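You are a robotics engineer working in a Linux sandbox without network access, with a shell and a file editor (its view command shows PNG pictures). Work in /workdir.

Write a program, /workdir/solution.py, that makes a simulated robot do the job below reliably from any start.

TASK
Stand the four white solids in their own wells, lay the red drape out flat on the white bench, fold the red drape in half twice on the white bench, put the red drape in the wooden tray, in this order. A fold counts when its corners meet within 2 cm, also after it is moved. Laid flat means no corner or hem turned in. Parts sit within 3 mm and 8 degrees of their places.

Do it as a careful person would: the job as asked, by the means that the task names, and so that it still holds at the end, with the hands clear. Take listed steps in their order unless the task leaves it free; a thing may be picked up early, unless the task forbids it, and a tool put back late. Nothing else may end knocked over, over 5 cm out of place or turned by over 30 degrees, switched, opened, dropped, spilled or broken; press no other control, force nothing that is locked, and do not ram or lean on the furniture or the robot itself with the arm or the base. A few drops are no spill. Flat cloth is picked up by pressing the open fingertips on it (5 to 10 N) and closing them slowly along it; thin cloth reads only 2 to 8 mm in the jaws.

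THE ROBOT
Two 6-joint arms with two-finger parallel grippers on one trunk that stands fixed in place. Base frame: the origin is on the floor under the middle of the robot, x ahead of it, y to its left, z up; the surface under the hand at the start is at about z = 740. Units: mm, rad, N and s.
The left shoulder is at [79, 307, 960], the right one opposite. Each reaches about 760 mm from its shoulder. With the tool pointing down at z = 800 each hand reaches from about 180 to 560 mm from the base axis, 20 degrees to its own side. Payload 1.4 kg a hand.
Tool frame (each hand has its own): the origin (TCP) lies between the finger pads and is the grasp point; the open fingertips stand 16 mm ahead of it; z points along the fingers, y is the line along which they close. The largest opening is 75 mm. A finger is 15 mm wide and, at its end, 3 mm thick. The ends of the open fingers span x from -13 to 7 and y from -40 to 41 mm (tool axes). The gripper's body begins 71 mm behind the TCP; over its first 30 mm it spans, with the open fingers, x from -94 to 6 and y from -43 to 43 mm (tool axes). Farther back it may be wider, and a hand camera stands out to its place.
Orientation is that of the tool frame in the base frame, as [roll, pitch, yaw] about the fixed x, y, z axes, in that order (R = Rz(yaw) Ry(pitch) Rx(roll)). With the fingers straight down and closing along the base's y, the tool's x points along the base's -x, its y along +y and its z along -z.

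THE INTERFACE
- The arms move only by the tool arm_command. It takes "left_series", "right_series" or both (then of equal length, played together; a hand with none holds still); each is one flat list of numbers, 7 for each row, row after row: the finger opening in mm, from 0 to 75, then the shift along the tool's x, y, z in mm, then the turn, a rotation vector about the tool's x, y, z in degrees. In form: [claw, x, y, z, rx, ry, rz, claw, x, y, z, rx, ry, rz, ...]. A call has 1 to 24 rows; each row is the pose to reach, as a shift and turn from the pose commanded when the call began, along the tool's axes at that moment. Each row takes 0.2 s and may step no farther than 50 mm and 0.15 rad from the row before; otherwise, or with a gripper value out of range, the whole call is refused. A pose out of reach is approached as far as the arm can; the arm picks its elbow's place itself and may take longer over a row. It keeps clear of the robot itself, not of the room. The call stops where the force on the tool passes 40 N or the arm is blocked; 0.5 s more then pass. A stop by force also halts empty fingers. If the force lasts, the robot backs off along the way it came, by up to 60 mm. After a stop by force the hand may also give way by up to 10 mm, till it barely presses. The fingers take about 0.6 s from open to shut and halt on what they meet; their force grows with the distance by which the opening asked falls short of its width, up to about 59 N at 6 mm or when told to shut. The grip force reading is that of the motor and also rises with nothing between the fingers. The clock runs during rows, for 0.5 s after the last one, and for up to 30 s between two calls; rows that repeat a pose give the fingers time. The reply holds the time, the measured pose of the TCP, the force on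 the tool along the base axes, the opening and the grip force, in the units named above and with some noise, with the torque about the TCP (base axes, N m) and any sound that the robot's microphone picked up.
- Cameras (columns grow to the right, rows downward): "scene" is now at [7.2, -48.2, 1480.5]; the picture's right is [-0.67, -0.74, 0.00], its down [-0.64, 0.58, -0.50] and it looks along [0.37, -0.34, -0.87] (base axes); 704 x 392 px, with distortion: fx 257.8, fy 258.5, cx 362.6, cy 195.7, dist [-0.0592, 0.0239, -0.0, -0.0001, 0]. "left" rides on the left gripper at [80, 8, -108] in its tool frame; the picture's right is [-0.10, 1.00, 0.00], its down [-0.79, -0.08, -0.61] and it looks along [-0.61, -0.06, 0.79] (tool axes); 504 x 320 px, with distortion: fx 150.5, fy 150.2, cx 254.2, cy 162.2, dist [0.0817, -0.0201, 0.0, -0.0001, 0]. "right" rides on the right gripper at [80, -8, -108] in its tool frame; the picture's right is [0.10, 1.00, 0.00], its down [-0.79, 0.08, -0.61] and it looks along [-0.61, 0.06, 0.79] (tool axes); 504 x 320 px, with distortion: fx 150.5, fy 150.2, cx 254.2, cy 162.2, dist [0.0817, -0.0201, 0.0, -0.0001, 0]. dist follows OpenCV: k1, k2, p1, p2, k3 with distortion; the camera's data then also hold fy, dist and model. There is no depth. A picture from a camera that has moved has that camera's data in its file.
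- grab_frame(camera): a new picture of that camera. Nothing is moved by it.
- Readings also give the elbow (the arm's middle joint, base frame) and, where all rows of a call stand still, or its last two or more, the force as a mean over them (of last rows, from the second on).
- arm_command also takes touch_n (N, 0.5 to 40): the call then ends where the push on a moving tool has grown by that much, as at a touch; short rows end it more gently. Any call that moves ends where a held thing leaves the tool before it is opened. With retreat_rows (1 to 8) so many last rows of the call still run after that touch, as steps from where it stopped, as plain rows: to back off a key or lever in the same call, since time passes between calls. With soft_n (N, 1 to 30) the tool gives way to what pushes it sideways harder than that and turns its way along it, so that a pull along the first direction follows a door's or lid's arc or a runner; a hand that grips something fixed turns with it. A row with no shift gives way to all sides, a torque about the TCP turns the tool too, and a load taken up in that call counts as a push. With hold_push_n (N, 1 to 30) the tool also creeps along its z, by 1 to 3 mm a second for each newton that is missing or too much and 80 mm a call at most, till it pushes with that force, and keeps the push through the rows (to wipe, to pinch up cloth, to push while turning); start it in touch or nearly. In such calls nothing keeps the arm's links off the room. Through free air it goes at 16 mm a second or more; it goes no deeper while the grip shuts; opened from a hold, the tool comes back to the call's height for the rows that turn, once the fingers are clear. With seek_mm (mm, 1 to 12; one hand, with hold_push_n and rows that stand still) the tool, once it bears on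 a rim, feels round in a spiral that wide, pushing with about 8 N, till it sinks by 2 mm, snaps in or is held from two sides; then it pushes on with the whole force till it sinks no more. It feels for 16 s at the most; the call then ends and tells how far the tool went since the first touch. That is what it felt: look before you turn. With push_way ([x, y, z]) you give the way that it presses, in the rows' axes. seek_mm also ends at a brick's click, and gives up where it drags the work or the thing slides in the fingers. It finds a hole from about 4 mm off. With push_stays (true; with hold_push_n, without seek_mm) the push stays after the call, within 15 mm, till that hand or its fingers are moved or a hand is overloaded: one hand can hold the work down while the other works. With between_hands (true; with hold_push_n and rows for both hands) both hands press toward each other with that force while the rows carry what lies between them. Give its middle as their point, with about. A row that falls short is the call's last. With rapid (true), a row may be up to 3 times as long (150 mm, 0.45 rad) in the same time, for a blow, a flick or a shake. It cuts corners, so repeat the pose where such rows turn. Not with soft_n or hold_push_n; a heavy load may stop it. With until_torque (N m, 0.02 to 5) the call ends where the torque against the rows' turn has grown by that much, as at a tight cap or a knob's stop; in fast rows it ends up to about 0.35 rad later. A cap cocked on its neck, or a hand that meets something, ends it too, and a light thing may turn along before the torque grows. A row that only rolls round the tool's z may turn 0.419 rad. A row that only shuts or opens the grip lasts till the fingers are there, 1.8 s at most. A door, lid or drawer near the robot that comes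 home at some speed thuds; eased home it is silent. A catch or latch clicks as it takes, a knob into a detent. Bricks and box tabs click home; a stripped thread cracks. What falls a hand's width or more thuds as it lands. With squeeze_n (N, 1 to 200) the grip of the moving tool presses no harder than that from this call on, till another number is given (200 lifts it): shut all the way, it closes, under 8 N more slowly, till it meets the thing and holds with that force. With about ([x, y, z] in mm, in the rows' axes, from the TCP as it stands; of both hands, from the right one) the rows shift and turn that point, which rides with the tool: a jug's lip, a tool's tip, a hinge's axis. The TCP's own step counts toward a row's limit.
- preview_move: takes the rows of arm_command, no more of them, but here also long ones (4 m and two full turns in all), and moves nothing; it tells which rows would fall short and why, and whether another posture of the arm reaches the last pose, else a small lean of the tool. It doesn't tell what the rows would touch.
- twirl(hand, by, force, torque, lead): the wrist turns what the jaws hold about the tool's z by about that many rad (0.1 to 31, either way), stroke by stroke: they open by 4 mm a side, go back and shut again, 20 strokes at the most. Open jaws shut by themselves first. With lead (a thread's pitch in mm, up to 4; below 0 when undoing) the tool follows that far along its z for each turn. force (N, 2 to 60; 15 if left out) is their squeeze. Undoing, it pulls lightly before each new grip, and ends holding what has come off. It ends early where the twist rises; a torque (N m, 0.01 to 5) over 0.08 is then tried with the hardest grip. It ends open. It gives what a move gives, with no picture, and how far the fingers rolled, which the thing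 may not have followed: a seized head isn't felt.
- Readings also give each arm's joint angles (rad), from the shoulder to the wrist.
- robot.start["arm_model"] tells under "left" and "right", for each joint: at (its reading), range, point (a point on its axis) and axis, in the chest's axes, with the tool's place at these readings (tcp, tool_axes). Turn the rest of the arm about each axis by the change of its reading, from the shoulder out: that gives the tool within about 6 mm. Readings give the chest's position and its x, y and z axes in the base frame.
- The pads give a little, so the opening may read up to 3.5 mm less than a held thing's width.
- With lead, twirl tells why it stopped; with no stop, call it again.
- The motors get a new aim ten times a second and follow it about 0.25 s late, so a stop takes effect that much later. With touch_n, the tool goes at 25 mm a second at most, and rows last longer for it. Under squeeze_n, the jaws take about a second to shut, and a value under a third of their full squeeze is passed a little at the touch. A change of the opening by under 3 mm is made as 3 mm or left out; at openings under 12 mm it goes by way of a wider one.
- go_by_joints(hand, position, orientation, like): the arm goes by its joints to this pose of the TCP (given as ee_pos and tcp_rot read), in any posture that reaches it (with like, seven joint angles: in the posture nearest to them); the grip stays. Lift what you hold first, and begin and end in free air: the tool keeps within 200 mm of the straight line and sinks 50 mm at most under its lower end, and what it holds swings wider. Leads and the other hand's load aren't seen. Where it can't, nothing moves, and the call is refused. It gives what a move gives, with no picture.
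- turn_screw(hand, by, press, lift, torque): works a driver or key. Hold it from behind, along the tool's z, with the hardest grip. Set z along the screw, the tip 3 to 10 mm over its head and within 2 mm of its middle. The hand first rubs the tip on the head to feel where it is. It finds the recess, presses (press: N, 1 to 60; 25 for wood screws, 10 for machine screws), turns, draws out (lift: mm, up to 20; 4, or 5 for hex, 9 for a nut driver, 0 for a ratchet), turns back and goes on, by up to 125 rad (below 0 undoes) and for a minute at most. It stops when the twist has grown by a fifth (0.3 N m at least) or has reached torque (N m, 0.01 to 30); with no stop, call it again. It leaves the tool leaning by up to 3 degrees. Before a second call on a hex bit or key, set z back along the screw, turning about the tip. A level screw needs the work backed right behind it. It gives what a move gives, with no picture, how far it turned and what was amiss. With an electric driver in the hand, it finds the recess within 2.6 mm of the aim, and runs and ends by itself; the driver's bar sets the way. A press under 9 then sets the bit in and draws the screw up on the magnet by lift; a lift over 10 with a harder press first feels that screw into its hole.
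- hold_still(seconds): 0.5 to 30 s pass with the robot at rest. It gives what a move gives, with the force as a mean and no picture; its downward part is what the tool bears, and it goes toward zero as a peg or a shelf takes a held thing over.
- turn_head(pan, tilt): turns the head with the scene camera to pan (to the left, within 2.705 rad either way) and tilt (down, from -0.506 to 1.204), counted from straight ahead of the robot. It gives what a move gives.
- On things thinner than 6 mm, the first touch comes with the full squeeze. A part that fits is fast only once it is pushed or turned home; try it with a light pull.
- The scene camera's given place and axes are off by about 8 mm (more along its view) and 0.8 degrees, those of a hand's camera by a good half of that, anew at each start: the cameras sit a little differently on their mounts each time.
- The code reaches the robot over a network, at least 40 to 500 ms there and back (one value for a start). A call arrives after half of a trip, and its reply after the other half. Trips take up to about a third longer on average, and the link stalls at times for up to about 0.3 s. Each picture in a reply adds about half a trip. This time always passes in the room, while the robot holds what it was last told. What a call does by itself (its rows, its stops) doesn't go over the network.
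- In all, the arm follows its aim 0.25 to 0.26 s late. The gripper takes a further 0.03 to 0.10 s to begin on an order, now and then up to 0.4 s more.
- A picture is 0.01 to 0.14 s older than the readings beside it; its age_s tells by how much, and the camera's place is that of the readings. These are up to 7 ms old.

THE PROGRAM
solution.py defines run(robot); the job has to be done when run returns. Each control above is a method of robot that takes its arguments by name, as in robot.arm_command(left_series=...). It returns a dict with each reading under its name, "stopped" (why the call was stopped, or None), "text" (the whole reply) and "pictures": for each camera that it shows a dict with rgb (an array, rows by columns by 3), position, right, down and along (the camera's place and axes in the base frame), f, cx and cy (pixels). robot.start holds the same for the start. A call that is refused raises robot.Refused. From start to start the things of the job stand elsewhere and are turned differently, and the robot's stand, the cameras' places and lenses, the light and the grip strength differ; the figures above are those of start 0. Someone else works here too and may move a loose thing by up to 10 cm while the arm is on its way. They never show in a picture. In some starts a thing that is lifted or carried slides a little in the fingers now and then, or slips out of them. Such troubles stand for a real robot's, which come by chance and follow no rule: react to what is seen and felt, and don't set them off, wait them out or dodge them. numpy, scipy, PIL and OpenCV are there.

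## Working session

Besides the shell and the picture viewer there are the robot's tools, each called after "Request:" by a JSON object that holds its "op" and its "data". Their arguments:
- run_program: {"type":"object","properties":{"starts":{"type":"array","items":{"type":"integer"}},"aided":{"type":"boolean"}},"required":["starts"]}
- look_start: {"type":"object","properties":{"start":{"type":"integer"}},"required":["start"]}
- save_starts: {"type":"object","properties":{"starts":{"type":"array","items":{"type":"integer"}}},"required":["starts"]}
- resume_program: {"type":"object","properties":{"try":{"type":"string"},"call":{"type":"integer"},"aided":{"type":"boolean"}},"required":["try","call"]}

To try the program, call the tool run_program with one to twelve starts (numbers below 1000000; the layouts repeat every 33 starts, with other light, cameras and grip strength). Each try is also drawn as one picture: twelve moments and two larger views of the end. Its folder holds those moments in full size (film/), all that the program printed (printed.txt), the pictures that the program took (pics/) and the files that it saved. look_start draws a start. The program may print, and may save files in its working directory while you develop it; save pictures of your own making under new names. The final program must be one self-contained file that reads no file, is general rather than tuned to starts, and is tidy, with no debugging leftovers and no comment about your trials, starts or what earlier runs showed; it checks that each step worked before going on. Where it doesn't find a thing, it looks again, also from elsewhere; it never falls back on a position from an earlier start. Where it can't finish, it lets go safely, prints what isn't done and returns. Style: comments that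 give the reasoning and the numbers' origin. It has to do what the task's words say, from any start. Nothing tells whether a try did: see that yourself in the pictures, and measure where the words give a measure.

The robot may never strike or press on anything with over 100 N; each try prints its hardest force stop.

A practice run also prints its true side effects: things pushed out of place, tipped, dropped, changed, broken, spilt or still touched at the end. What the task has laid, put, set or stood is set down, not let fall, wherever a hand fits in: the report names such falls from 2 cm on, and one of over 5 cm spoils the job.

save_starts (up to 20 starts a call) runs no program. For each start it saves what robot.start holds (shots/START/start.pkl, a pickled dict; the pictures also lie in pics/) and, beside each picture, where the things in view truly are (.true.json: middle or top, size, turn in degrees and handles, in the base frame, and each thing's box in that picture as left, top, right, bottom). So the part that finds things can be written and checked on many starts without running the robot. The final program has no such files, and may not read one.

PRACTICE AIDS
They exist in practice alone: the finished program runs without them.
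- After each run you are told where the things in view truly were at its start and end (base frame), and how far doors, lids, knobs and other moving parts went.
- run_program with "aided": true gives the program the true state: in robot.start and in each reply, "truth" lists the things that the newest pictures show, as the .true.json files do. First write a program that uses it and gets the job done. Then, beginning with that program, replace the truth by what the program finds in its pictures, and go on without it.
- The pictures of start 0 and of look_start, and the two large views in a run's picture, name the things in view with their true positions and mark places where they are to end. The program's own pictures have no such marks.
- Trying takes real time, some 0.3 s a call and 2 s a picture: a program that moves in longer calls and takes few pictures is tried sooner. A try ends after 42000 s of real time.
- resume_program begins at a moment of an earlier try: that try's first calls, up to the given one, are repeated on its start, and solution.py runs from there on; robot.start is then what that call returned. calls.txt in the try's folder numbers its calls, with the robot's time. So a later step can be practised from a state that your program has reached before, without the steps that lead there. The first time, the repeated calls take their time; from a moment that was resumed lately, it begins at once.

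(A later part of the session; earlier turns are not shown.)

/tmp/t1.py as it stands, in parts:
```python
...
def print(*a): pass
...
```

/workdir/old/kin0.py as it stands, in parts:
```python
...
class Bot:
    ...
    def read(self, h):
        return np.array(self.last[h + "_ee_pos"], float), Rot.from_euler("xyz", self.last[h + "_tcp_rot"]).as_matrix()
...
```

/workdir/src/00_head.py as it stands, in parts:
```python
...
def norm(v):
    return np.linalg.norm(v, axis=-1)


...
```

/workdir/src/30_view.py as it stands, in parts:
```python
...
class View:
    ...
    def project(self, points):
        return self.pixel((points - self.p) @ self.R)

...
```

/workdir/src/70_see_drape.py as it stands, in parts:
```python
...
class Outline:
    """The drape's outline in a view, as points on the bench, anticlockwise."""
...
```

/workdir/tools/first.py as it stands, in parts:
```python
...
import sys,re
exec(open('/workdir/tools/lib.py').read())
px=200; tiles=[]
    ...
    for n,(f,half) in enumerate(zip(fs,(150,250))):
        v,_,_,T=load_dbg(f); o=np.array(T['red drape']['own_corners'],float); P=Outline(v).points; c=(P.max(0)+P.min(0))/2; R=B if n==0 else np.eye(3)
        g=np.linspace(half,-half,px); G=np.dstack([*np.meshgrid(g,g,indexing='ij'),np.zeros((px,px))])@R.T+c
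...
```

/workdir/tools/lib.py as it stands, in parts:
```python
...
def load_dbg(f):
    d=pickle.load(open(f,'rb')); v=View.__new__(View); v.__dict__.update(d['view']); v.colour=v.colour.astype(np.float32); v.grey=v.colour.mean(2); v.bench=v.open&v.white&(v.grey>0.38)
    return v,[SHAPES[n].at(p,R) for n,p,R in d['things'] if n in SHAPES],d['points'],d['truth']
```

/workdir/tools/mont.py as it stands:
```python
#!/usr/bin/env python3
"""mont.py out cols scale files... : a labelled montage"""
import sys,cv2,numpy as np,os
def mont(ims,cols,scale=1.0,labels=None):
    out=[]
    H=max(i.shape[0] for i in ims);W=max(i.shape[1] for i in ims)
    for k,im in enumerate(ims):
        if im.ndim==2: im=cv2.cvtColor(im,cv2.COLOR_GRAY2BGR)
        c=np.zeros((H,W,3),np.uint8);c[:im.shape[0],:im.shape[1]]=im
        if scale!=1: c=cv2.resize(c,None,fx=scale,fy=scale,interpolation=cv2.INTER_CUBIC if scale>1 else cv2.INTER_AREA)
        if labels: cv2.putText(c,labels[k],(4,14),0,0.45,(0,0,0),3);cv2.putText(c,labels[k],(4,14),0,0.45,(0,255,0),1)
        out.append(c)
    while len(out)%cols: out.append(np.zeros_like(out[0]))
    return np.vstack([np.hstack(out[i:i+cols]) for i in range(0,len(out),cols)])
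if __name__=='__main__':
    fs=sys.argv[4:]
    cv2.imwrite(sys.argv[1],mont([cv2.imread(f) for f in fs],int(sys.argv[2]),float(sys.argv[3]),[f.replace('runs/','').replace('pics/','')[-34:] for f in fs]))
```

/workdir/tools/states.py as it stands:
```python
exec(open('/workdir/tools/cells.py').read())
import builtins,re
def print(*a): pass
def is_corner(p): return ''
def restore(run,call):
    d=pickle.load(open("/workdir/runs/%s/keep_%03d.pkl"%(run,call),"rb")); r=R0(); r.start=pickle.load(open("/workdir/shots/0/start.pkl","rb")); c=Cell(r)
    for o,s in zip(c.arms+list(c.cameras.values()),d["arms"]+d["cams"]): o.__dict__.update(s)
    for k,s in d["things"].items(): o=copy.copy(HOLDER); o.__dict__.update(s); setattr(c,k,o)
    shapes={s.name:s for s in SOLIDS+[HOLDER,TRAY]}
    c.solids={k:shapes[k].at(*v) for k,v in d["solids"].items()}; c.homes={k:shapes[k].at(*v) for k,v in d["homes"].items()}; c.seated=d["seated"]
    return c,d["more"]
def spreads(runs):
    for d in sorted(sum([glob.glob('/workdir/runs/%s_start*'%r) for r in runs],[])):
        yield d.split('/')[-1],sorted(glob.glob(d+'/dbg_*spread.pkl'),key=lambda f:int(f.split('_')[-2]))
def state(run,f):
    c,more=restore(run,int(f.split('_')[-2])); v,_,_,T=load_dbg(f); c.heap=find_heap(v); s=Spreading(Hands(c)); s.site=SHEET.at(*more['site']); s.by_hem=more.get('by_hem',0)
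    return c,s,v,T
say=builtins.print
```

View /workdir/v/a.png

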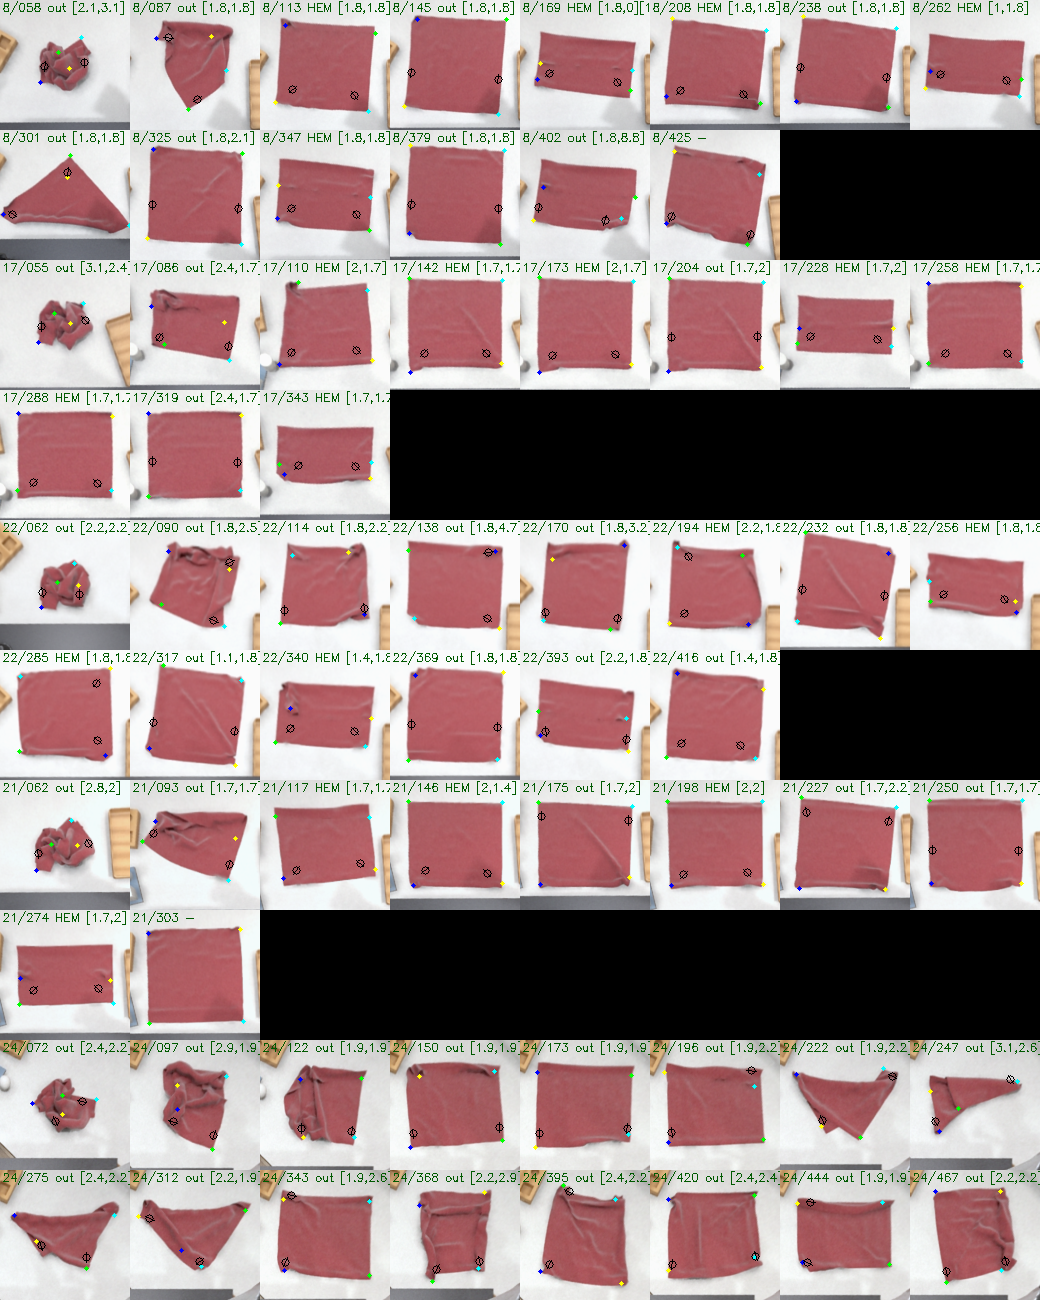

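```bash
cd /workdir && cat > tools/big.py <<'E'
"""big.py px cols run_start:call ...: enlarged, contrast-stretched top views"""
import sys
exec(open('/workdir/tools/lib.py').read())
px,n,half=int(sys.argv[1]),int(sys.argv[2]),240; ims=[]
for a in sys.argv[3:]:
    r,s,c=a.split(':'); f=glob.glob('/workdir/runs/%s_start%s/dbg_%03d_*.pkl'%(r,s,int(c)))[0]
    v,_,_,T=load_dbg(f); o=np.array(T['red drape']['own_corners'],float)
    P=Outline(v).points; c=(P.max(0)+P.min(0))/2
    g=np.linspace(half,-half,px); G=np.dstack([*np.meshgrid(g,g,indexing='ij'),np.zeros((px,px))])+c
    col=v.colour.astype(np.float32); u=v.project(G).astype(np.float32); im=cv2.remap(col,u[...,0],u[...,1],cv2.INTER_CUBIC)
    m=np.median(im[px//3:-px//3,px//3:-px//3].reshape(-1,3),0); im=np.uint8(np.clip(128+260*(im[...,1]/m[1]+im[...,0]/m[0]-2)/2,0,255)); im=cv2.cvtColor(im,cv2.COLOR_GRAY2BGR)
    at=lambda p: tuple(int(x) for x in ((c[:2]-p[:2])[[1,0]]/half+1)*px/2)
    for i,p in enumerate(o): cv2.circle(im,at(p),2,[(0,255,0),(255,0,0),(0,200,255),(255,0,255)][i],-1); cv2.putText(im,'%d'%(p[2]-740),tuple(np.array(at(p))+[3,-3]),0,.35,(0,0,255))
    cv2.putText(im,a+' '+' '.join('%d'%x for x in norm(o-np.roll(o,-1,0))),(2,11),0,.4,(0,90,0)); ims.append(im)
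ims+=[np.zeros_like(ims[0])]*(-len(ims)%n)
cv2.imwrite('/workdir/v/a.png',np.vstack([np.hstack(ims[i:i+n]) for i in range(0,len(ims),n)]))
E
python3 tools/big.py 300 4 153:8:113 153:8:145 153:8:208 153:8:238 153:17:110 153:17:142 153:17:173 153:17:258 153:21:117 153:21:146 153:21:175 153:21:198; grep -E "flaw|quad" runs/153_start8/log.txt | head -12 | cut -c1-170
```

```text
   quad [437.6 201.7] len [174.  121.6 242.3 149.2] blunt [ 2.8 -4.7  1.2 24.7] waves [30.1  9.  50.2 46.5] area 0.210
   quad [507.6 104. ] len [400.4 183.3 251.6 331.8] blunt [45.9  6.5  6.1  7.1] waves [21.8  2.6  7.4  5.3] area 0.512
   quad [483.2 148.2] len [346.4 383.4 356.5 391.7] blunt [-1.8  2.9  1.9  2.7] waves [1.  8.7 2.7 4.7] area 0.877
   flaw 3.04 [525.  521.2]
   quad [452.5 149.2] len [386.  393.  388.9 397.8] blunt [19.8  5.5  2.4  4.7] waves [5.6 6.1 2.3 3.8] area 0.976
   flaw 1.80 [551. 556.]
   quad [466.3 139.7] len [222.5 405.2 237.9 396.1] blunt [-2.5  4.4  3.6  3. ] waves [5.6 4.4 0.7 4.6] area 0.587
   quad [430.4 132.4] len [357.2 391.9 327.  394. ] blunt [ 6.2  7.7 -2.   2.5] waves [2.2 4.  3.2 5.2] area 0.864
   quad [428.5 134.3] len [357.2 392.6 348.1 394.8] blunt [ 5.9 11.8  9.6  3.3] waves [1.3 3.6 1.5 4.7] area 0.888
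   flaw 2.93 [531. 526.]
   quad [470.5 138.1] len [225.2 395.8 227.2 396.3] blunt [-0.   3.6  0.7  6.5] waves [1.3 9.3 2.  9.9] area 0.576
   quad [317.5 180.2] len [ 55.4 573.7 470.2 383.9] blunt [13.2  0.1 87.7  1.5] waves [ 0.9 23.9  2.8  5. ] area 0.554
```

View /workdir/v/a.png

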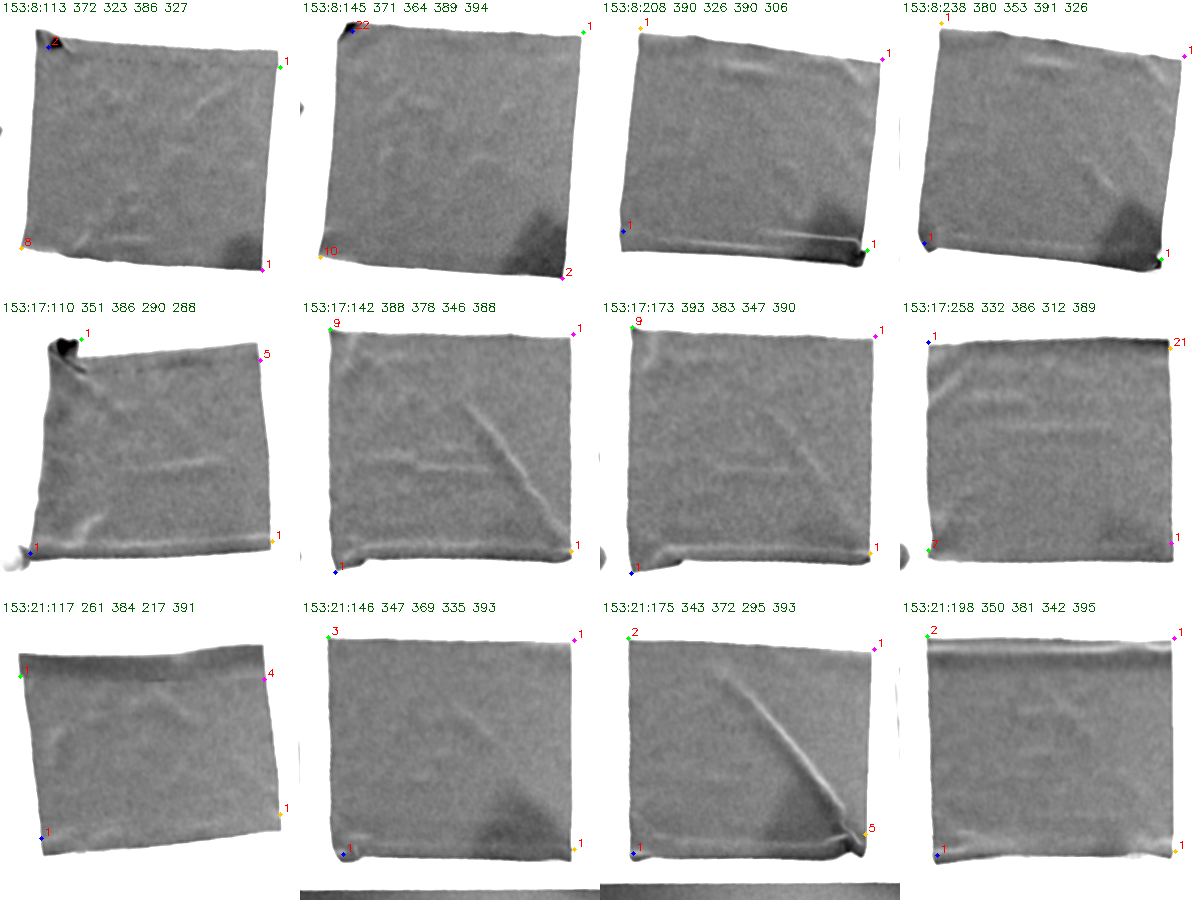

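```bash
cd /workdir && python3 - <<'E'
import re,glob,numpy as np
R=[]
for f in sorted(glob.glob('runs/153_start*/log.txt')):
    t=open(f).read()
    for m in re.finditer(r'   hangs (\S+)\nT hangs x (\S+) y (\S+) z (\S+) top \S+ tip (\S+) w\S+ tip (\S+)',t):
        h=float(m[1]); x,y,z=(np.array(eval(m[i])) for i in (2,3,4)); a,b=np.array(eval(m[5])),np.array(eval(m[6]))
        k=np.argsort(z); R.append((h,(a[2]+b[2])/2-z[k[0]],(a[2]+b[2])/2-z[k[1]],x[k[0]]-(a[0]+b[0])/2,x[k[1]]-(a[0]+b[0])/2,a[1]-b[1]))
R=np.array(sorted(R))
for lo,hi in (0,211),(211,240),(240,280),(280,320),(320,345),(345,400):
    s=R[(R[:,0]>=lo)&(R[:,0]<hi)]
    print(lo,hi,len(s),'true-meas',np.sort(s[:,1]-s[:,0]).round().astype(int).tolist())
print(np.percentile(R[:,3],[5,25,50,75,95]))
E
cat tools/dry.py; cat tools/cells.py tools/lib.py
```

```text
0 211 12 true-meas [-136, -52, -4, -2, 2, 10, 10, 14, 24, 30, 42, 43]
211 240 11 true-meas [3, 5, 14, 20, 22, 23, 25, 27, 27, 29, 30]
240 280 9 true-meas [-26, -12, -3, -2, 6, 7, 9, 10, 16]
280 320 8 true-meas [8, 18, 20, 28, 30, 31, 36, 40]
320 345 15 true-meas [-74, -28, -15, -8, -8, 0, 3, 9, 14, 18, 18, 20, 21, 22, 22]
345 400 18 true-meas [-54, -46, -38, -27, -26, -23, -22, -18, -18, -17, -16, -15, -13, -9, 0, 0, 6, 6]
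[-38.1  -6.   10.5  25.   42.7]
exec(open('/workdir/tools/states.py').read())
# dry run with a robot that does what it is told
def trace(*a,**k): pass
keep=sides=drape=trace
class Fake:
    class Refused(Exception): pass
def dry(c,view):
    view.camera=c.cameras[None]
    def follow(tracks):
        for arm,t in tracks.items(): arm.told=t[-1][:2]; arm.claw=t[-1][2]; arm.read=forward(arm.hand,arm.aim-arm.offset); arm.width=max(arm.claw,2)
    c.follow=follow; c.look=lambda arm=None:view; c.glance=lambda:view
for run,call in (('151_start2',None),('151_start16',None)):
    f=dict(spreads([run[:3]]))[run][0]; c,s,v,T=state(run,f); dry(c,v); s.lay_anew(Quad(Outline(v),0)); say('lay ok',[fingertips(a.goal) for a in c.arms])
c,s,v,T=state('151_start2','/workdir/runs/151_start2/dbg_117_spread.pkl'); dry(c,v); s.run(); F=Folding(s.hands,s.site)
for step in (F.first,lambda:F.finish(0.)):
    try: step()
    except Failed as e: say(e)
j=Job.__new__(Job); j.cell=c; j.done=4; j.seating=Seating(c); c.shift=lambda t,g:(say('shift',g.p-c.homes[t.name].p),c.note_moved(t,g)); t=time.time(); j.put_back(c.tray); say(time.time()-t)
"""cell_of(layout): a Cell with the true furnishing and the solids seated; draw(cells): plan pictures"""
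exec(open('/workdir/tools/lib.py').read())
KNOWN=pickle.load(open('/workdir/tools/known.pkl','rb'))
KNOWN[4]['parts board']=dict(centre=[559,122,747],yaw=45)
for s,y in ((8,240),(13,140),(14,140),(15,140),(28,240)): KNOWN[s]['white bench']=dict(top=[496,y,740],yaw=90)
class R0: pass
class _S: calls=0
SPY=[_S]
def cell_of(s):
    r=R0(); r.start=pickle.load(open(f'/workdir/shots/{s}/start.pkl','rb')); c=Cell(r); T=KNOWN[s]
    f=lambda sh,n: sh.at(at_height(T[n]['centre'],sh.p[2]),rz(np.radians(T[n]['yaw'])))
    c.holder,c.tray,c.board=f(HOLDER,'wooden holder'),f(TRAY,'wooden tray'),f(BOARD,'parts board')
    b=T['white bench']; c.bench=BENCH.at(b['top'],rz(np.radians(b['yaw']-90)))
    for sh in SOLIDS: c.solids[sh.name]=seated_pose(sh,c.holder); c.seated.add(sh.name)
    return c
def plan_picture(c,extra=(),lines=(),k=0.3):
    im=np.full((int(1150*k),int(1700*k),3),255,np.uint8)
    px=lambda P: np.int32(np.c_[(850-np.reshape(P,(-1,3))[:,1])*k,(1000-np.reshape(P,(-1,3))[:,0])*k])
    box=lambda t,col,w=1: cv2.polylines(im,[px(t.place(t.corners[:t.sides]))],True,col,w,cv2.LINE_AA)
    cv2.fillPoly(im,[px([[-80,-410,0],[150,-410,0],[150,410,0],[-80,410,0]])],(220,220,220))
    for t,col in ((c.bench,(0,0,0)),(c.holder,(0,140,220)),(c.tray,(0,140,220)),(c.board,(220,100,0))): box(t,col)
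    for t,col in extra: box(t,col)
    for P in lines: cv2.polylines(im,[px(P)],False,(200,0,200),1,cv2.LINE_AA)
    return im
"""Loads the src modules for offline work."""
import glob,pickle,sys,json,time
sys.path.insert(0,'/workdir/tools')
from mont import mont
for _f in sorted(glob.glob('/workdir/src/[0-9]*.py')): exec(compile(open(_f).read(),_f,'exec'))
np.set_printoptions(precision=2,suppress=True,linewidth=170)
def bgr(v,scale=1):
    im=(np.clip(v.colour[...,::-1]*215,0,255)).astype(np.uint8)
    return cv2.resize(im,None,fx=scale,fy=scale,interpolation=cv2.INTER_CUBIC) if scale!=1 else im.copy()
def dots(im,uv,scale=1,col=(0,255,0),r=1):
    for u in np.asarray(uv).reshape(-1,2):
        if abs(u).max()<5000: cv2.circle(im,tuple(int(round(16*((x+.5)*scale-.5))) for x in u),int(16*r),col,-1,cv2.LINE_AA,4)
    return im
def load_survey(f):
    st,out=pickle.load(open(f,'rb'))
    arms={h:Arm(h,st) for h in SIDE};cams={h:Camera(h,st,arms.get(h)) for h in ('scene','left','right')}
    V=[];T={t['name']:t for t in st['truth']}
    for o in out:
        if o['cam'] in arms: arms[o['cam']].drag=o['drag'];arms[o['cam']].width=75
        V.append(View(cams[o['cam']],o['pic']));T.update(o['truth'])
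    return V,T,arms,cams

SHAPES={s.name:s for s in (CUBE,HEXAGON,CYLINDER,BALL,HOLDER,TRAY,BOARD)}
def show(*a,**k): pass
def miss(*a): return ''
def load_dbg(f):
    d=pickle.load(open(f,'rb')); v=View.__new__(View); v.__dict__.update(d['view']); v.colour=v.colour.astype(np.float32); v.grey=v.colour.mean(2); v.bench=v.open&v.white&(v.grey>0.38)
    return v,[SHAPES[n].at(p,R) for n,p,R in d['things'] if n in SHAPES],d['points'],d['truth']
```

```bash
cd /workdir && ls tools; nproc; cat src/50_cell.py
```

```text
b.sh
big.py
body.py
cells.py
check_draw.py
check_iron.py
check_sites.py
crop.py
dm.py
dry.py
first.py
known.pkl
l.sh
lib.py
log.sh
map_turn.py
mk_sites.py
mont.py
names.py
near.py
pl.py
plot.py
r.sh
seq.py
sites.pkl
states.py
sub.py
sum.sh
t.sh
tipview.py
top.py
tx.py
txt.py
zoom.py
2
# ------------------------------------------------------------------- survey

LEANS = sorted(np.radians(np.arange(-55, 56, 5)), key=abs)
EASY = 0.25  # the least ease at which a grip is tried


def find_bench(views, middle, yaws):
    """The bench's top, searched for round a guess of its middle."""
    cells = np.mgrid[-90:91:5, -210:211:5, 0:1].reshape(3, -1).T
    best = -np.inf, None
    for yaw in yaws:
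        bench, shifts = BENCH.at(at_height(middle, BENCH.p[2]), rz(yaw)), cells @ rz(yaw).T
        scores = solid_score(bench, views, shifts=shifts, blur=1.2)
        if scores.max() > best[0]:
            best = scores.max(), bench.at(bench.p + shifts[scores.argmax()])
    return fit_solid(best[1], views, spread=(15, 15, 0, 0, 0, 0.05), reaches=(2, 2))


def find_furnishing(view):
    """The holder, the tray and the board in a scene view; None for what it doesn't show."""
    wood, bare = (from_above(view, m, HOLDER.p[2]) for m in (view.wood, view.white & (view.grey > 0.45)))
    holder, holder_seen = find_square(HOLDER, wood - bare, bare - 2 * wood)
    wood[holder.gap(MAP + holder.p * UP) < 30] = 0
    tray, tray_seen = find_square(TRAY, wood - bare / 2, -wood)
    blue = from_above(view, view.blue, BOARD.p[2])
    board, board_seen = find_square(BOARD, blue, -blue)
    # The robot may hide most of the tray, and the solids half of the board.
    return (holder if holder_seen > 0.5 else None, tray if tray_seen > 0.04 else None,
            board if board_seen > 0.15 else None)


def find_heap(view):
    """A box round the drape, as an obstacle; None if the view doesn't show it."""
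    red = np.uint8(from_above(view, view.red, BENCH_Z + 15) > 0.5)
    count, labels, stats, _ = cv2.connectedComponentsWithStats(cv2.morphologyEx(red, cv2.MORPH_OPEN, disc(3)))
    if count < 2:
        return None
    cells = MAP[labels == 1 + stats[1:, cv2.CC_STAT_AREA].argmax()]
    middle, (across, length), angle = cv2.minAreaRect(cells[:, :2].copy())
    # Its skirts are low, so the box is a little smaller than its outline.
    box = Prism("drape", 4, 0.85 * across, 65.0, top=65.0, length=0.85 * length)
    return box.at(at_height(middle, box.rest_z), rz(np.radians(angle)))


def room_round(thing, others):
    """The least gap, seen from above, between a thing and the others; below zero where they overlap."""
    def beyond(a, b):
        return (((b.place(b.corners) - a.p) @ a.R @ a.faces.T).min(0) - a.depths).max()

    return min(max(beyond(thing, other), beyond(other, thing)) for other in others)


def spread_out(arm, poses, count):
    """So many of the poses, as unlike in their joint angles as can be, in a short order."""
    joints = np.array([arm.joints(*pose) for pose in poses]).reshape(-1, 6)
    weighted = joints * [1.5, 1, 1, 1, 1, 0.7]
    chosen = [0][:len(poses)]
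    while len(chosen) < min(count, len(poses)):
        chosen.append(norm(weighted[:, None] - weighted[chosen]).min(1).argmax())
    return [poses[i] for i in sorted(chosen, key=lambda i: joints[i, 5], reverse=arm.aim[5] > 0)]


class Handle:
    """A grip on the holder or the tray: the fingertips' place and the hand's yaw in the thing's axes."""

    def __init__(self, point, yaw, width):
        self.point, self.yaw, self.width, self.opening = point, yaw, width, width + 24

    def pose(self, thing, lean):
        R = tool_turn(thing.yaw + self.yaw, lean)
        return thing.place(self.point) - TIP * R[2, 2] * UP, R


class Cell(Rig):
    """The robot with its cameras, and what it knows of the bench."""

    def __init__(self, robot):
        super().__init__(robot)
        self.cameras = {arm: Camera(arm.hand, robot.start, arm) for arm in self.arms}
        self.cameras[None] = Camera("scene", robot.start)
        self.holder = self.tray = self.board = self.bench = self.heap = None
        self.solids, self.seated, self.vacated = {}, set(), []
        self.homes = {}  # where the things stood that have been shifted out of the way
        self.first_glance = None
        self.chance = np.random.default_rng(0)

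    def look(self, arm=None):
        """A view from an arm's hand, or from the head."""
        camera = self.cameras[arm]
        return View(camera, self.robot.grab_frame(camera=camera.name)["pictures"][camera.name])

    def wall_gap(self, centres, radii):
        """Clearance of balls from the bench's back edge, where the wall is."""
        return (self.bench.across / 2 - (centres - self.bench.p) @ self.bench.R[:, 0] - radii).min()

    def edge_gap(self, points):
        """How far points lie inside the bench's outline."""
        return (self.bench.depths - (points - self.bench.p) @ self.bench.R @ self.bench.faces.T).min(-1)

    def nearest_arm(self, p):
        return min(self.arms, key=lambda arm: norm(p - arm.shoulder))

    def obstacles(self, but=None):
        things = [self.holder, self.tray, self.board, self.heap, *self.solids.values()]
        return [thing for thing in things if thing and (not but or thing.name != but.name)]

    def ease(self, arm, p, R, balls, obstacles):
        """The least margin of a pose and of the way up from it: 0 for none, near 1 for ample."""
        if R[2, 2] > -0.4 or norm(p - arm.shoulder) > 780:
            return -9.0
        margin = arm.leeway(p, R) / 0.2
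        if margin > 0:
            centres, radii = p + balls[:, :3] @ R.T, balls[:, 3]
            # The farther back on the hand, the less exactly its place is known.
            ample = 6 + 0.08 * norm(balls[:, :3])
            margin = min(1.0, margin, arm.leeway(p + LIFT * UP, R) / 0.2, self.wall_gap(centres, radii) / 40,
                         ((centres[:, 2] - BENCH_Z - radii) / ample).min())
            for thing in obstacles:
                gap = ((thing.gap(centres) - radii) / ample).min()
                margin = min(margin, 0.8 + gap / 5 if thing is self.heap else gap)  # the drape may be brushed
        # Of equals, take an upright hand with its wrist little rolled.
        return margin - 0.3 * (1 + R[2, 2]) - 0.02 * abs(arm.joints(p, R)[5])

    def viewpoints(self, arm, target, nearest, count):
        """Poses in free air that show target above the fingertips, from as near as the arm gets."""
        azimuth, poses = heading(target - arm.shoulder), []
        for distance in np.linspace(nearest, 480, 1500):
            lean, slant, roll, aside, more = self.chance.uniform(
                [-0.15, -0.45, -1.5, -0.2, 0], [0.75, 0.45, 1.5, 0.2, 70])
            R = rz(azimuth) @ ry(-lean) @ rx(slant) @ tool_turn(roll)
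            p = target - R @ ((distance + more) * unit([-0.29, aside, 1]) + self.cameras[arm].mount[0])
            centres, radii = p + OPEN_HAND[:, :3] @ R.T, OPEN_HAND[:, 3]
            if ((centres[:, 2] - radii).min() > CLEAR_Z and self.wall_gap(centres, radii) > 90
                    and arm.leeway(p, R) > 0.1):
                poses.append((p, R))
                if len(poses) == 5 * count:
                    break
        return spread_out(arm, poses, count)

    def inspect(self, arm, target, nearest, count):
        """Views of target from several sides."""
        views = []
        self.park([other for other in self.arms if other is not arm])
        for pose in self.viewpoints(arm, target, nearest, count):
            try:
                self.travel(arm, *pose, claw=OPEN, rest=3)
            except Stopped as trouble:
                print(f"Looking from where the {arm.hand} arm stopped: {trouble}")
            views.append(self.look(arm))
        return views

    def overview(self):
        """Scene views, with the head turned if need be, till holder, tray and board are found."""
        pan, tilt = self.robot.start["head pan, tilt"]
        views, things = [], [None] * 3
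        for turn in (0.0, 0.45, -0.45):
            if turn:
                self.note(self.robot.turn_head(pan=pan + turn, tilt=tilt))
            views.append(self.look())
            things = [old or new for old, new in zip(things, find_furnishing(views[-1]))]
            if all(things):
                self.holder, self.tray, self.board = things
                return views
        raise Failed("the holder, the tray and the parts board are not all to be seen")

    def survey(self):
        """Find the furnishing and calibrate the cameras and arms on it."""
        self.park(self.arms)
        views = self.overview()
        self.holder = with_wells_turned_right(self.holder, views)
        # The board and the tray stand toward the bench's two ends, along its front.
        back = heading(self.board.p - self.tray.p) - np.pi / 2
        self.bench = find_bench(views, (self.board.p + self.tray.p) / 2 + 190 * level(back),
                                back + np.radians(np.arange(-22, 22)))
        for arm in self.arms:
            arm.wall = self.bench.R[:, 0], self.bench.R[:, 0] @ self.bench.p + self.bench.across / 2
        for arm in (self.right, self.left):
            targets = sorted([(self.holder.p, 230), (self.tray.p, 340)],
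                             key=lambda target: norm(target[0] - arm.shoulder))
            for target, count in zip(targets, (5, 4)):
                views += self.inspect(arm, *target, count)
        calibrate(views, [self.holder, self.tray])
        self.bench = find_bench(views, self.bench.p, self.bench.yaw + np.radians([-1, 0, 1]))
        self.first_glance = self.glance()

    def refind(self, thing, view, hiding=()):
        """Take the holder's or the tray's pose from a view, if that shows it."""
        seated = [self.solids[name] for name in self.seated]
        found = refind_wood(thing, view, seated + list(hiding))
        if found:
            self.note_moved(thing, found)
        return bool(found)

    def note_moved(self, thing, to):
        for name in self.seated if thing is self.holder else ():
            self.solids[name] = self.solids[name].within(thing.p, thing.R).carried_by(to.p, to.R)
        thing.p, thing.R = to.p, to.R

    def glance(self):
        """A view from the head with the arms out of the way; notes what has been moved."""
        self.park(self.arms)
        view = self.look()
        for arm in self.arms:
            view.mask_arm(arm)
        self.heap = find_heap(view)
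        for thing in (self.holder, self.tray):
            found = refind_wood(thing, view, [self.solids[name] for name in self.seated])
            if found and norm(found.p - thing.p) > 12:
                self.note_moved(thing, found)
        return view

    def neighbours(self, thing):
        """What stays where it is when the holder or the tray is shifted."""
        return [other for other in self.obstacles(but=thing) if thing.gap(at_height(other.p, thing.p[2])) > 0]

    def handles(self, thing):
        """Where the holder or the tray can be gripped, in its own axes: fingertip place, yaw, width."""
        sides = np.arange(4) * np.pi / 2
        if thing is self.tray:
            walls = [(rz(side) @ [along, 137, -2], side, 5.0) for side in sides for along in range(-105, 106, 35)]
        else:
            # The wall between an empty well and the outside, or a seated solid that can't turn in its well.
            walls = [(centre + rz(side) @ [0, 29, -10], side, 16.0)
                     for name, (centre, _) in WELLS.items() if name not in self.seated
                     for side in sides if centre @ rz(side)[:, 1] > 0]
            walls += [(WELLS[shape.name][0] + 10 * UP, yaw, shape.across)
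                      for shape in (CUBE, HEXAGON) if shape.name in self.seated
                      for yaw in np.arange(shape.sides // 2) * 2 * np.pi / shape.sides]
        return [Handle(point, yaw + flip, width) for point, yaw, width in walls for flip in (0, np.pi)]

    def shift_plan(self, thing, goal):
        """The ease, arm, handle and lean of the easiest way to slide the holder or the tray to goal."""
        best, fixed = (-np.inf,), self.neighbours(thing)
        for arm, handle in itertools.product(self.arms, self.handles(thing)):
            balls = hand_balls(handle.opening)
            balls = balls[balls[:, 2] < 0]  # the fingertips go into the thing
            near = [other for other in self.obstacles() if other is thing or other.gap(thing.place(handle.point)) > 0]
            lever = norm(np.cross(thing.R @ handle.point, unit(goal.p - thing.p)))
            for lean in LEANS:
                ease = np.inf
                for body, obstacles in ((thing, near), (goal, fixed), (goal.at((thing.p + goal.p) / 2), fixed)):
                    if ease > best[0]:
                        ease = min(ease, self.ease(arm, *handle.pose(body, lean), balls, obstacles) - lever / 600)
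                best = max(best, (ease, arm, handle, lean), key=first)
        return best

    def shift(self, thing, goal):
        """Slide the holder or the tray along the bench to goal."""
        self.homes.setdefault(thing.name, thing.at(thing.p))
        # Far out, the soft arm cannot make small corrections, so less is asked with each try.
        for within in (12, 16, 24, 32, 38):
            if norm(thing.p - goal.p) < within and abs(wrap(thing.yaw - goal.yaw)) < 0.15:
                return
            ease, arm, handle, lean = self.shift_plan(thing, goal)
            print("shift", thing.name, (goal.p - thing.p)[:2], round(np.degrees(wrap(goal.yaw - thing.yaw))), "%.2f" % ease, arm.hand, handle.point, handle.width, round(np.degrees(lean)), "call", SPY[0].calls)  # dev
            if ease < -0.1:
                break
            try:
                self.slide(thing, goal, arm, handle, lean)
            except Stopped as trouble:
                print(f"Shifting the {thing.name} was stopped: {trouble}")
                self.let_go([arm], handle.opening)
                self.glance()
        raise Failed(f"the {thing.name} could not be shifted")

    def slide(self, thing, goal, arm, handle, lean):
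        """One try at shifting; it ends early if the thing is not where it was."""
        self.park([other for other in self.arms if other is not arm])
        self.travel(arm, *handle.pose(thing.raised(LIFT), lean), claw=handle.opening, rest=3)
        before = thing.p
        if not self.refind(thing, self.look(arm)) or norm(thing.p - before) > 20:
            self.refind(thing, self.glance())
            if norm(thing.p - before) > 12:
                return
            self.travel(arm, *handle.pose(thing.raised(LIFT), lean), rest=0)
        self.move(arm, *handle.pose(thing.raised(28), lean), step=15)
        self.settle([arm])
        self.move(arm, *handle.pose(thing, lean), step=6, rest=1)
        self.stay([arm], 4, claw=0.0)
        print("   width", arm.width)  # dev
        if abs(arm.width - handle.width) < 3 + 0.3 * handle.width:
            held = thing.within(*arm.pose)
            self.move(arm, *handle.pose(goal.raised(1), lean), step=8)
            self.settle([arm], within=6)
            if arm.width > handle.width / 4:
                self.note_moved(thing, goal.at(at_height(held.carried_by(*arm.pose).p, thing.p[2])))
        self.let_go([arm], handle.opening - 8)
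        if not self.refind(thing, self.look(arm)):
            self.refind(thing, self.glance())
```

```bash
cd /workdir && cat src/20_motion.py
```

```text
# -------------------------------------------------------------------- motion

# The joints are springs (N m per rad) with dry friction: each comes to rest
# short of its aim by DEAD_BAND, half the width of its hysteresis loop.
STIFFNESS = np.array([80.0, 80.0, 80.0, 10.0, 10.0, 10.0])
DEAD_BAND = np.radians([0.3, 1.45, 1.0, 0.8, 0.65, 0.55])
# Behind the motor, each link trails by the play of its gear.
GEAR_PLAY = np.radians([0.14, 0.08, 0.04, 0.04, 0.07, 0.08])
JITTER = np.radians(0.15)  # the scatter of where a joint comes to rest
ROW_MM, ROW_RAD, CALL_ROWS = 48.0, 0.145, 24  # just inside arm_command's limits
ARMS_APART = 25.0  # each arm may trail its command by some 10 mm
DETOURS = sorted(itertools.product(range(0, 121, 20), range(-60, 121, 20)), key=lambda d: np.hypot(*d))
LIFT = 95.0  # how far a hand comes straight down and goes straight up
CLEAR_Z = BENCH_Z + 115  # a hand above this passes over everything on the bench


def spread_over(knots, count, way=None):
    """So many even steps through knots that lie so far along a way; the first knot is left out."""
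    way = np.arange(len(knots)) if way is None else way
    return np.array([np.interp(np.linspace(0, way[-1], count + 1)[1:], way, k) for k in np.transpose(knots)]).T


class Arm:
    """One arm: what it was told, what it reads, and how its readings err."""

    def __init__(self, hand, reading):
        self.hand, self.shoulder = hand, SHOULDER[hand]
        self.ahead = inverse(hand, self.shoulder + [300, 0, -100], tool_turn(0))
        self.set_error(np.zeros(12))
        self.wall = level(0), 1000.0  # the way to the wall behind the bench and its distance, once they are known
        self.update(reading)
        self.told, self.claw = self.read, OPEN  # the pose that the next rows count from
        self.forget_aim()

    def forget_aim(self):
        self.drag = np.zeros(6)  # the way that each joint last moved, -1 to 1
        self.aim = self.q        # the true joint angles that are aimed at
        self.push = np.zeros(3)  # the force that the tool is asked to exert
        self.trim = np.zeros(6)  # what settling has added to the command

    def set_error(self, error):
        """Six joint offsets, then a shift and a turn of the whole arm.

        The shift is counted at a tool ahead of the shoulder, where it is least.
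        """
        self.error, self.offset, self.turn = error, error[:6], turn_matrix(error[9:])
        read, true = (forward(self.hand, self.ahead + d)[0] for d in (0, self.offset))
        self.shift = read + error[6:9] - self.turn @ true

    def tool(self, q):
        """The true pose of the tool at true joint angles."""
        p, R = forward(self.hand, q)
        return self.turn @ p + self.shift, self.turn @ R

    def joints(self, p, R):
        return inverse(self.hand, (p - self.shift) @ self.turn, self.turn.T @ R)

    def update(self, reading):
        turn = Rotation.from_euler("xyz", reading[self.hand + "_tcp_rot"]).as_matrix()
        self.read = (np.array(reading[self.hand + "_ee_pos"], float), turn)
        self.width = float(reading[self.hand + "_width"])
        self.force = np.array(reading[self.hand + "_contact_force"], float)

    @property
    def q(self):
        return inverse(self.hand, *self.read) + self.offset - GEAR_PLAY * self.drag

    @property
    def pose(self):
        return self.tool(self.q)

    @property
    def goal(self):
        return self.tool(self.aim)

    def leeways(self, p, R):
        """About the radians left to the joint stops, to singular elbow, wrist and shoulder, to robot, wall and bench."""
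        q = self.joints(p, R)
        short = norm(self.tool(q)[0] - p) if q[2] <= ELBOW_STRAIGHT else 0.0
        centres, radii = p + OPEN_HAND[:, :3] @ R.T, OPEN_HAND[:, 3]
        # Within 0.35 rad of a straight elbow, its friction alone reads as 40 N and stops the arm.
        return np.append(np.minimum(q - self.offset - Q_LOW, Q_HIGH + self.offset - q),
                         [0.5 * (q[2] - ELBOW_STRAIGHT - 0.35) - short / 100, 1.25 - abs(q[4] - np.pi / 2),
                          (norm((p - R @ HAND - self.shoulder)[:2]) - 45) / 300,
                          (body_gap(self.hand, q - self.offset) - 10) / 150,
                          (self.wall[1] - centres @ self.wall[0] - radii).min() / 200,
                          (centres[:, 2] - radii - BENCH_Z)[BEHIND_FINGERS].min() / 70])

    def leeway(self, p, R):
        return self.leeways(p, R).min()

    def line(self, p, R=None, step=30.0, rows=1, start=None):
        """Joint rows that take the tool along a straight line."""
        p0, R0 = start or self.goal
        turn = turn_vector(R0.T @ (R0 if R is None else R))
        n = int(np.ceil(max(rows, norm(p - p0) / step, norm(turn) * 280 / step)))
        return [self.joints(p0 + t * (p - p0), R0 @ turn_matrix(t * turn))
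                for t in np.arange(1, n + 1) / n]

    def swing(self, p, R, floor=CLEAR_Z, step=40.0):
        """Joint rows to a pose: by the joints, but over floor and round the robot itself."""
        def cleared(q):
            place, turn = self.tool(q)
            lowest = (place[2] + OPEN_HAND[:, :3] @ turn[2] - OPEN_HAND[:, 3]).min()
            place = place + max(0.0, floor - lowest) * UP
            out = level(heading(place - self.shoulder))
            for rise, away in DETOURS:
                if self.leeway(place + rise * UP + away * out, turn) > enough:
                    return self.joints(place + rise * UP + away * out, turn)
            return q

        enough = min(0.08, self.leeway(p, R), self.leeway(*self.goal)) - 0.01
        end = self.joints(p, R)
        knots = np.array([self.aim, *map(cleared, np.linspace(self.aim, end, 25)), end])
        poses = [self.tool(q) for q in knots]
        way = np.cumsum([0] + [max(norm(b[0] - a[0]), 300 * norm(turn_vector(a[1].T @ b[1])), 1e-3)
                               for a, b in zip(poses, poses[1:])])
        self.trim = np.zeros(6)
        return spread_over(knots, int(np.ceil(way[-1] / step)), way)

    def order(self, q, push):
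        """The pose to command so that the joints come to q and the tool exerts push."""
        self.drag = np.clip(self.drag + (q - self.aim) / 0.002, -1, 1)
        self.aim, self.push = q, push
        points, _, p, _ = chain(self.hand, q)
        band = DEAD_BAND.copy()
        # The shoulder's friction grows with its load, so with the wrist's reach.
        band[1] *= 0.55 + 0.45 * norm((points[3] - points[1])[:2]) / 380
        spring = jacobian(self.hand, q)[:3].T @ push / 1000 / STIFFNESS
        told = q - self.offset + self.drag * (band + GEAR_PLAY) + spring + self.trim
        told[2] = max(told[2], ELBOW_STRAIGHT + 0.1)
        return forward(self.hand, np.clip(told, Q_LOW + 0.04, Q_HIGH - 0.04))

    def make_up(self):
        """Add to the command what each joint still lacks, where that is more than its jitter."""
        lack = self.aim - self.q
        matters = abs(lack) > JITTER + GEAR_PLAY
        # A joint that has gone too far must cross its dead band again, and then tends to jump.
        back = matters & (lack * self.drag < 0)
        self.trim += matters * lack - back * np.sign(lack) * 2 * JITTER
        self.drag = np.where(matters, np.sign(lack), self.drag)


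def in_short_rows(tracks):
    """The same tracks, with rows put in wherever a step is longer than arm_command takes."""
    rows = {arm: [arm.told] for arm in tracks}
    for poses in zip(*tracks.values()):
        steps = [(p - old[-1][0], turn_vector(old[-1][1].T @ R), claw)
                 for (p, R, claw), old in zip(poses, rows.values())]
        parts = int(max(max(norm(shift) / ROW_MM, norm(turn) / ROW_RAD) for shift, turn, _ in steps)) + 1
        for (shift, turn, claw), old in zip(steps, rows.values()):
            p, R = old[-1][:2]
            old += [(p + t * shift, R @ turn_matrix(t * turn), claw) for t in np.arange(1, parts + 1) / parts]
    return {arm: old[1:] for arm, old in rows.items()}


class Rig:
    """The robot with its two arms."""

    def __init__(self, robot):
        self.robot = robot
        self.left, self.right = self.arms = [Arm(hand, robot.start) for hand in SIDE]
        self.reply = robot.start

    def note(self, reply):
        self.reply = reply
        for arm in self.arms:
            arm.update(reply)

    def wait(self, seconds):
        self.note(self.robot.hold_still(seconds=seconds))

    def play(self, paths, claw=None, push=(0, 0, 0), rest=2):
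        """Run joint rows ({arm: rows}) while the opening and the push ramp to new values, for all or by arm.

        The wrists need two rows of rest to catch up.
        """
        n = max(len(path) for path in paths.values())
        tracks = {arm: [] for arm in paths}
        for arm, path in paths.items():
            claw0, push0 = arm.claw, arm.push
            claw1, push1 = (value[arm] if isinstance(value, dict) else value for value in (claw, push))
            claw1 = claw0 if claw1 is None else claw1
            for t, q in zip(np.arange(1, n + 1) / n, spread_over([arm.aim, *path], n)):
                pose = arm.order(q, push0 + t * (np.asarray(push1) - push0))
                opening = claw0 + t * (claw1 - claw0)
                # To narrow openings the fingers go by way of a wider one, which would ruck the cloth up.
                tracks[arm].append((*pose, opening * (opening > 13)))
            tracks[arm] += tracks[arm][-1:] * rest
        self.follow(tracks)

    def follow(self, tracks):
        """Command poses ({arm: [(place, turn, opening)]}), call after call.

        A joint that sticks in its dead band can stop a call as blocked, and a change in a pinched
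        fold as a lost load. These are worth going on after, as is a joint that grazes its end.
        """
        stops = 0
        while any(tracks.values()):
            tracks = in_short_rows(tracks)
            done = min(CALL_ROWS, *map(len, tracks.values()))
            series = {}
            for arm, track in tracks.items():
                p0, R0 = arm.told
                series[arm.hand + "_series"] = [
                    float(x) for p, R, claw in track[:done]
                    for x in (np.clip(claw, 0, OPEN), *(R0.T @ (p - p0)), *np.degrees(turn_vector(R0.T @ R)))]
            self.note(self.robot.arm_command(**series))
            short = re.search(".*out of reach.*", self.reply["text"])
            trouble = self.reply["stopped"] or (short and short[0])
            if trouble:
                print("  !", trouble[:150], [a.width for a in tracks])  # dev
                row = re.search(r"row (\d+)", trouble)
                done, stops = min(done, int(row[1])) if row else done, stops + 1 + ("outside" in trouble)
            for arm, track in tracks.items():
                arm.told, arm.claw = track[done - 1][:2], track[done - 1][2]
                if trouble:
                    self.resync(arm)
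            if trouble and (stops > 3 or not re.search("blocked|left the|at its end|this posture", trouble)):
                for arm in tracks:
                    arm.forget_aim()
                raise Stopped(trouble)
            tracks = {arm: track[done - bool(trouble and not short):] for arm, track in tracks.items()}

    def resync(self, arm):
        """Make the commanded pose known again by commanding the present one in the base frame."""
        p, R = arm.told = arm.read
        try:
            self.note(self.robot.go_by_joints(
                hand=arm.hand, position=p.tolist(),
                orientation=Rotation.from_matrix(R).as_euler("xyz").tolist(),
                like=list(self.reply[arm.hand + "_joint angles"])))
        except self.robot.Refused as refusal:
            print("The commanded pose is taken from the reading:", refusal)

    def move(self, arm, p, R=None, step=30.0, **options):
        self.play({arm: arm.line(p, R, step)}, **options)

    def stay(self, arms, rows, **options):
        """Rows in which only the opening or the push changes."""
        self.play({arm: [arm.aim] * rows for arm in arms}, **options)

    def settle(self, arms, within=2.5, tries=3):
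        """Correct the command till the tools read within so many mm of their goals."""
        for _ in range(tries):
            off = [arm for arm in arms if norm(arm.pose[0] - arm.goal[0]) > within]
            if not off:
                return
            for arm in off:
                arm.make_up()
            self.stay(off, 2, rest=0)

    def travel(self, arm, p, R, floor=CLEAR_Z, **options):
        self.travel_all({arm: (p, R)}, floor, **options)

    def travel_all(self, poses, floor=CLEAR_Z, **options):
        """Swing arms to poses ({arm: pose}), bowing outward or one after the other if that keeps them apart."""
        def gaps(rows):
            return np.array([arms_gap(*(dict(zip(rows, row)).get(arm, arm.aim) for arm in self.arms))
                             for row in zip(*rows.values())])

        paths = {arm: [arm.aim, *arm.swing(*pose, floor)] for arm, pose in poses.items()}
        n, choices = max(map(len, paths.values())) - 1, []
        bow = np.outer(np.minimum(1, 2 * np.sin(np.linspace(0, np.pi, n + 1)[1:])), [-1, 0, 0, 0, 0, 0])
        enough = min(ARMS_APART, *gaps({arm: (path[0], path[-1]) for arm, path in paths.items()})) - 2
        for aside, late in itertools.product((0.0, 0.15, 0.3, 0.5, 0.7), (None, *paths)[:2 * len(paths) - 1]):
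            rows = {arm: spread_over(path, n) + aside * bow for arm, path in paths.items()}
            if aside and min(arm.leeway(*arm.tool(q)) for arm in rows for q in rows[arm]) < 0:
                continue
            if late:
                rows = {arm: np.pad(rows[arm], [(n, 0) if arm is late else (0, n), (0, 0)], "edge") for arm in rows}
            choices.append((gaps(rows).min(), rows))
            if choices[-1][0] > enough:
                break
        self.play(max(choices, key=first)[1], **options)

    def let_go(self, arms, claw):
        """Ease the push, open and rise from where the hands truly are."""
        poses = {arm: arm.pose for arm in arms}
        for arm in arms:
            arm.trim = np.zeros(6)
        self.play({arm: arm.line(*pose) for arm, pose in poses.items()}, rest=1)
        self.stay(arms, 3, claw=claw, rest=1)
        self.play({arm: arm.line(p + np.clip(CLEAR_Z + 45 - p[2], 0, LIFT) * UP, step=12)
                   for arm, (p, _) in poses.items()})

    def back_off(self, arms):
        """After a stop: take the hands a little up and toward their shoulders, as far as they go."""
        for arm in arms:
            arm.forget_aim()
            try:
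                back = at_height(arm.shoulder - arm.goal[0], 0)
                self.move(arm, arm.goal[0] + (norm(back) - 300) / 5 * unit(back) + 40 * UP, step=20)
            except Stopped as trouble:
                print(f"The {arm.hand} hand is held up: {trouble}")

    def park(self, arms, tries=4):
        """Swing arms, folded short, to their own sides, out of the scene camera's way."""
        poses = {}
        for arm in arms:
            yaw = -SIDE[arm.hand] * np.radians(118)
            place = arm.shoulder + 210 * level(yaw) + 20 * UP
            if norm(arm.goal[0] - place) > 30:
                poses[arm] = place, tool_turn(yaw)
        try:
            if poses:
                self.travel_all(poses)
        except Stopped:
            if tries == 1:
                raise
            self.back_off(poses)
            self.park(arms, tries - 1)
```

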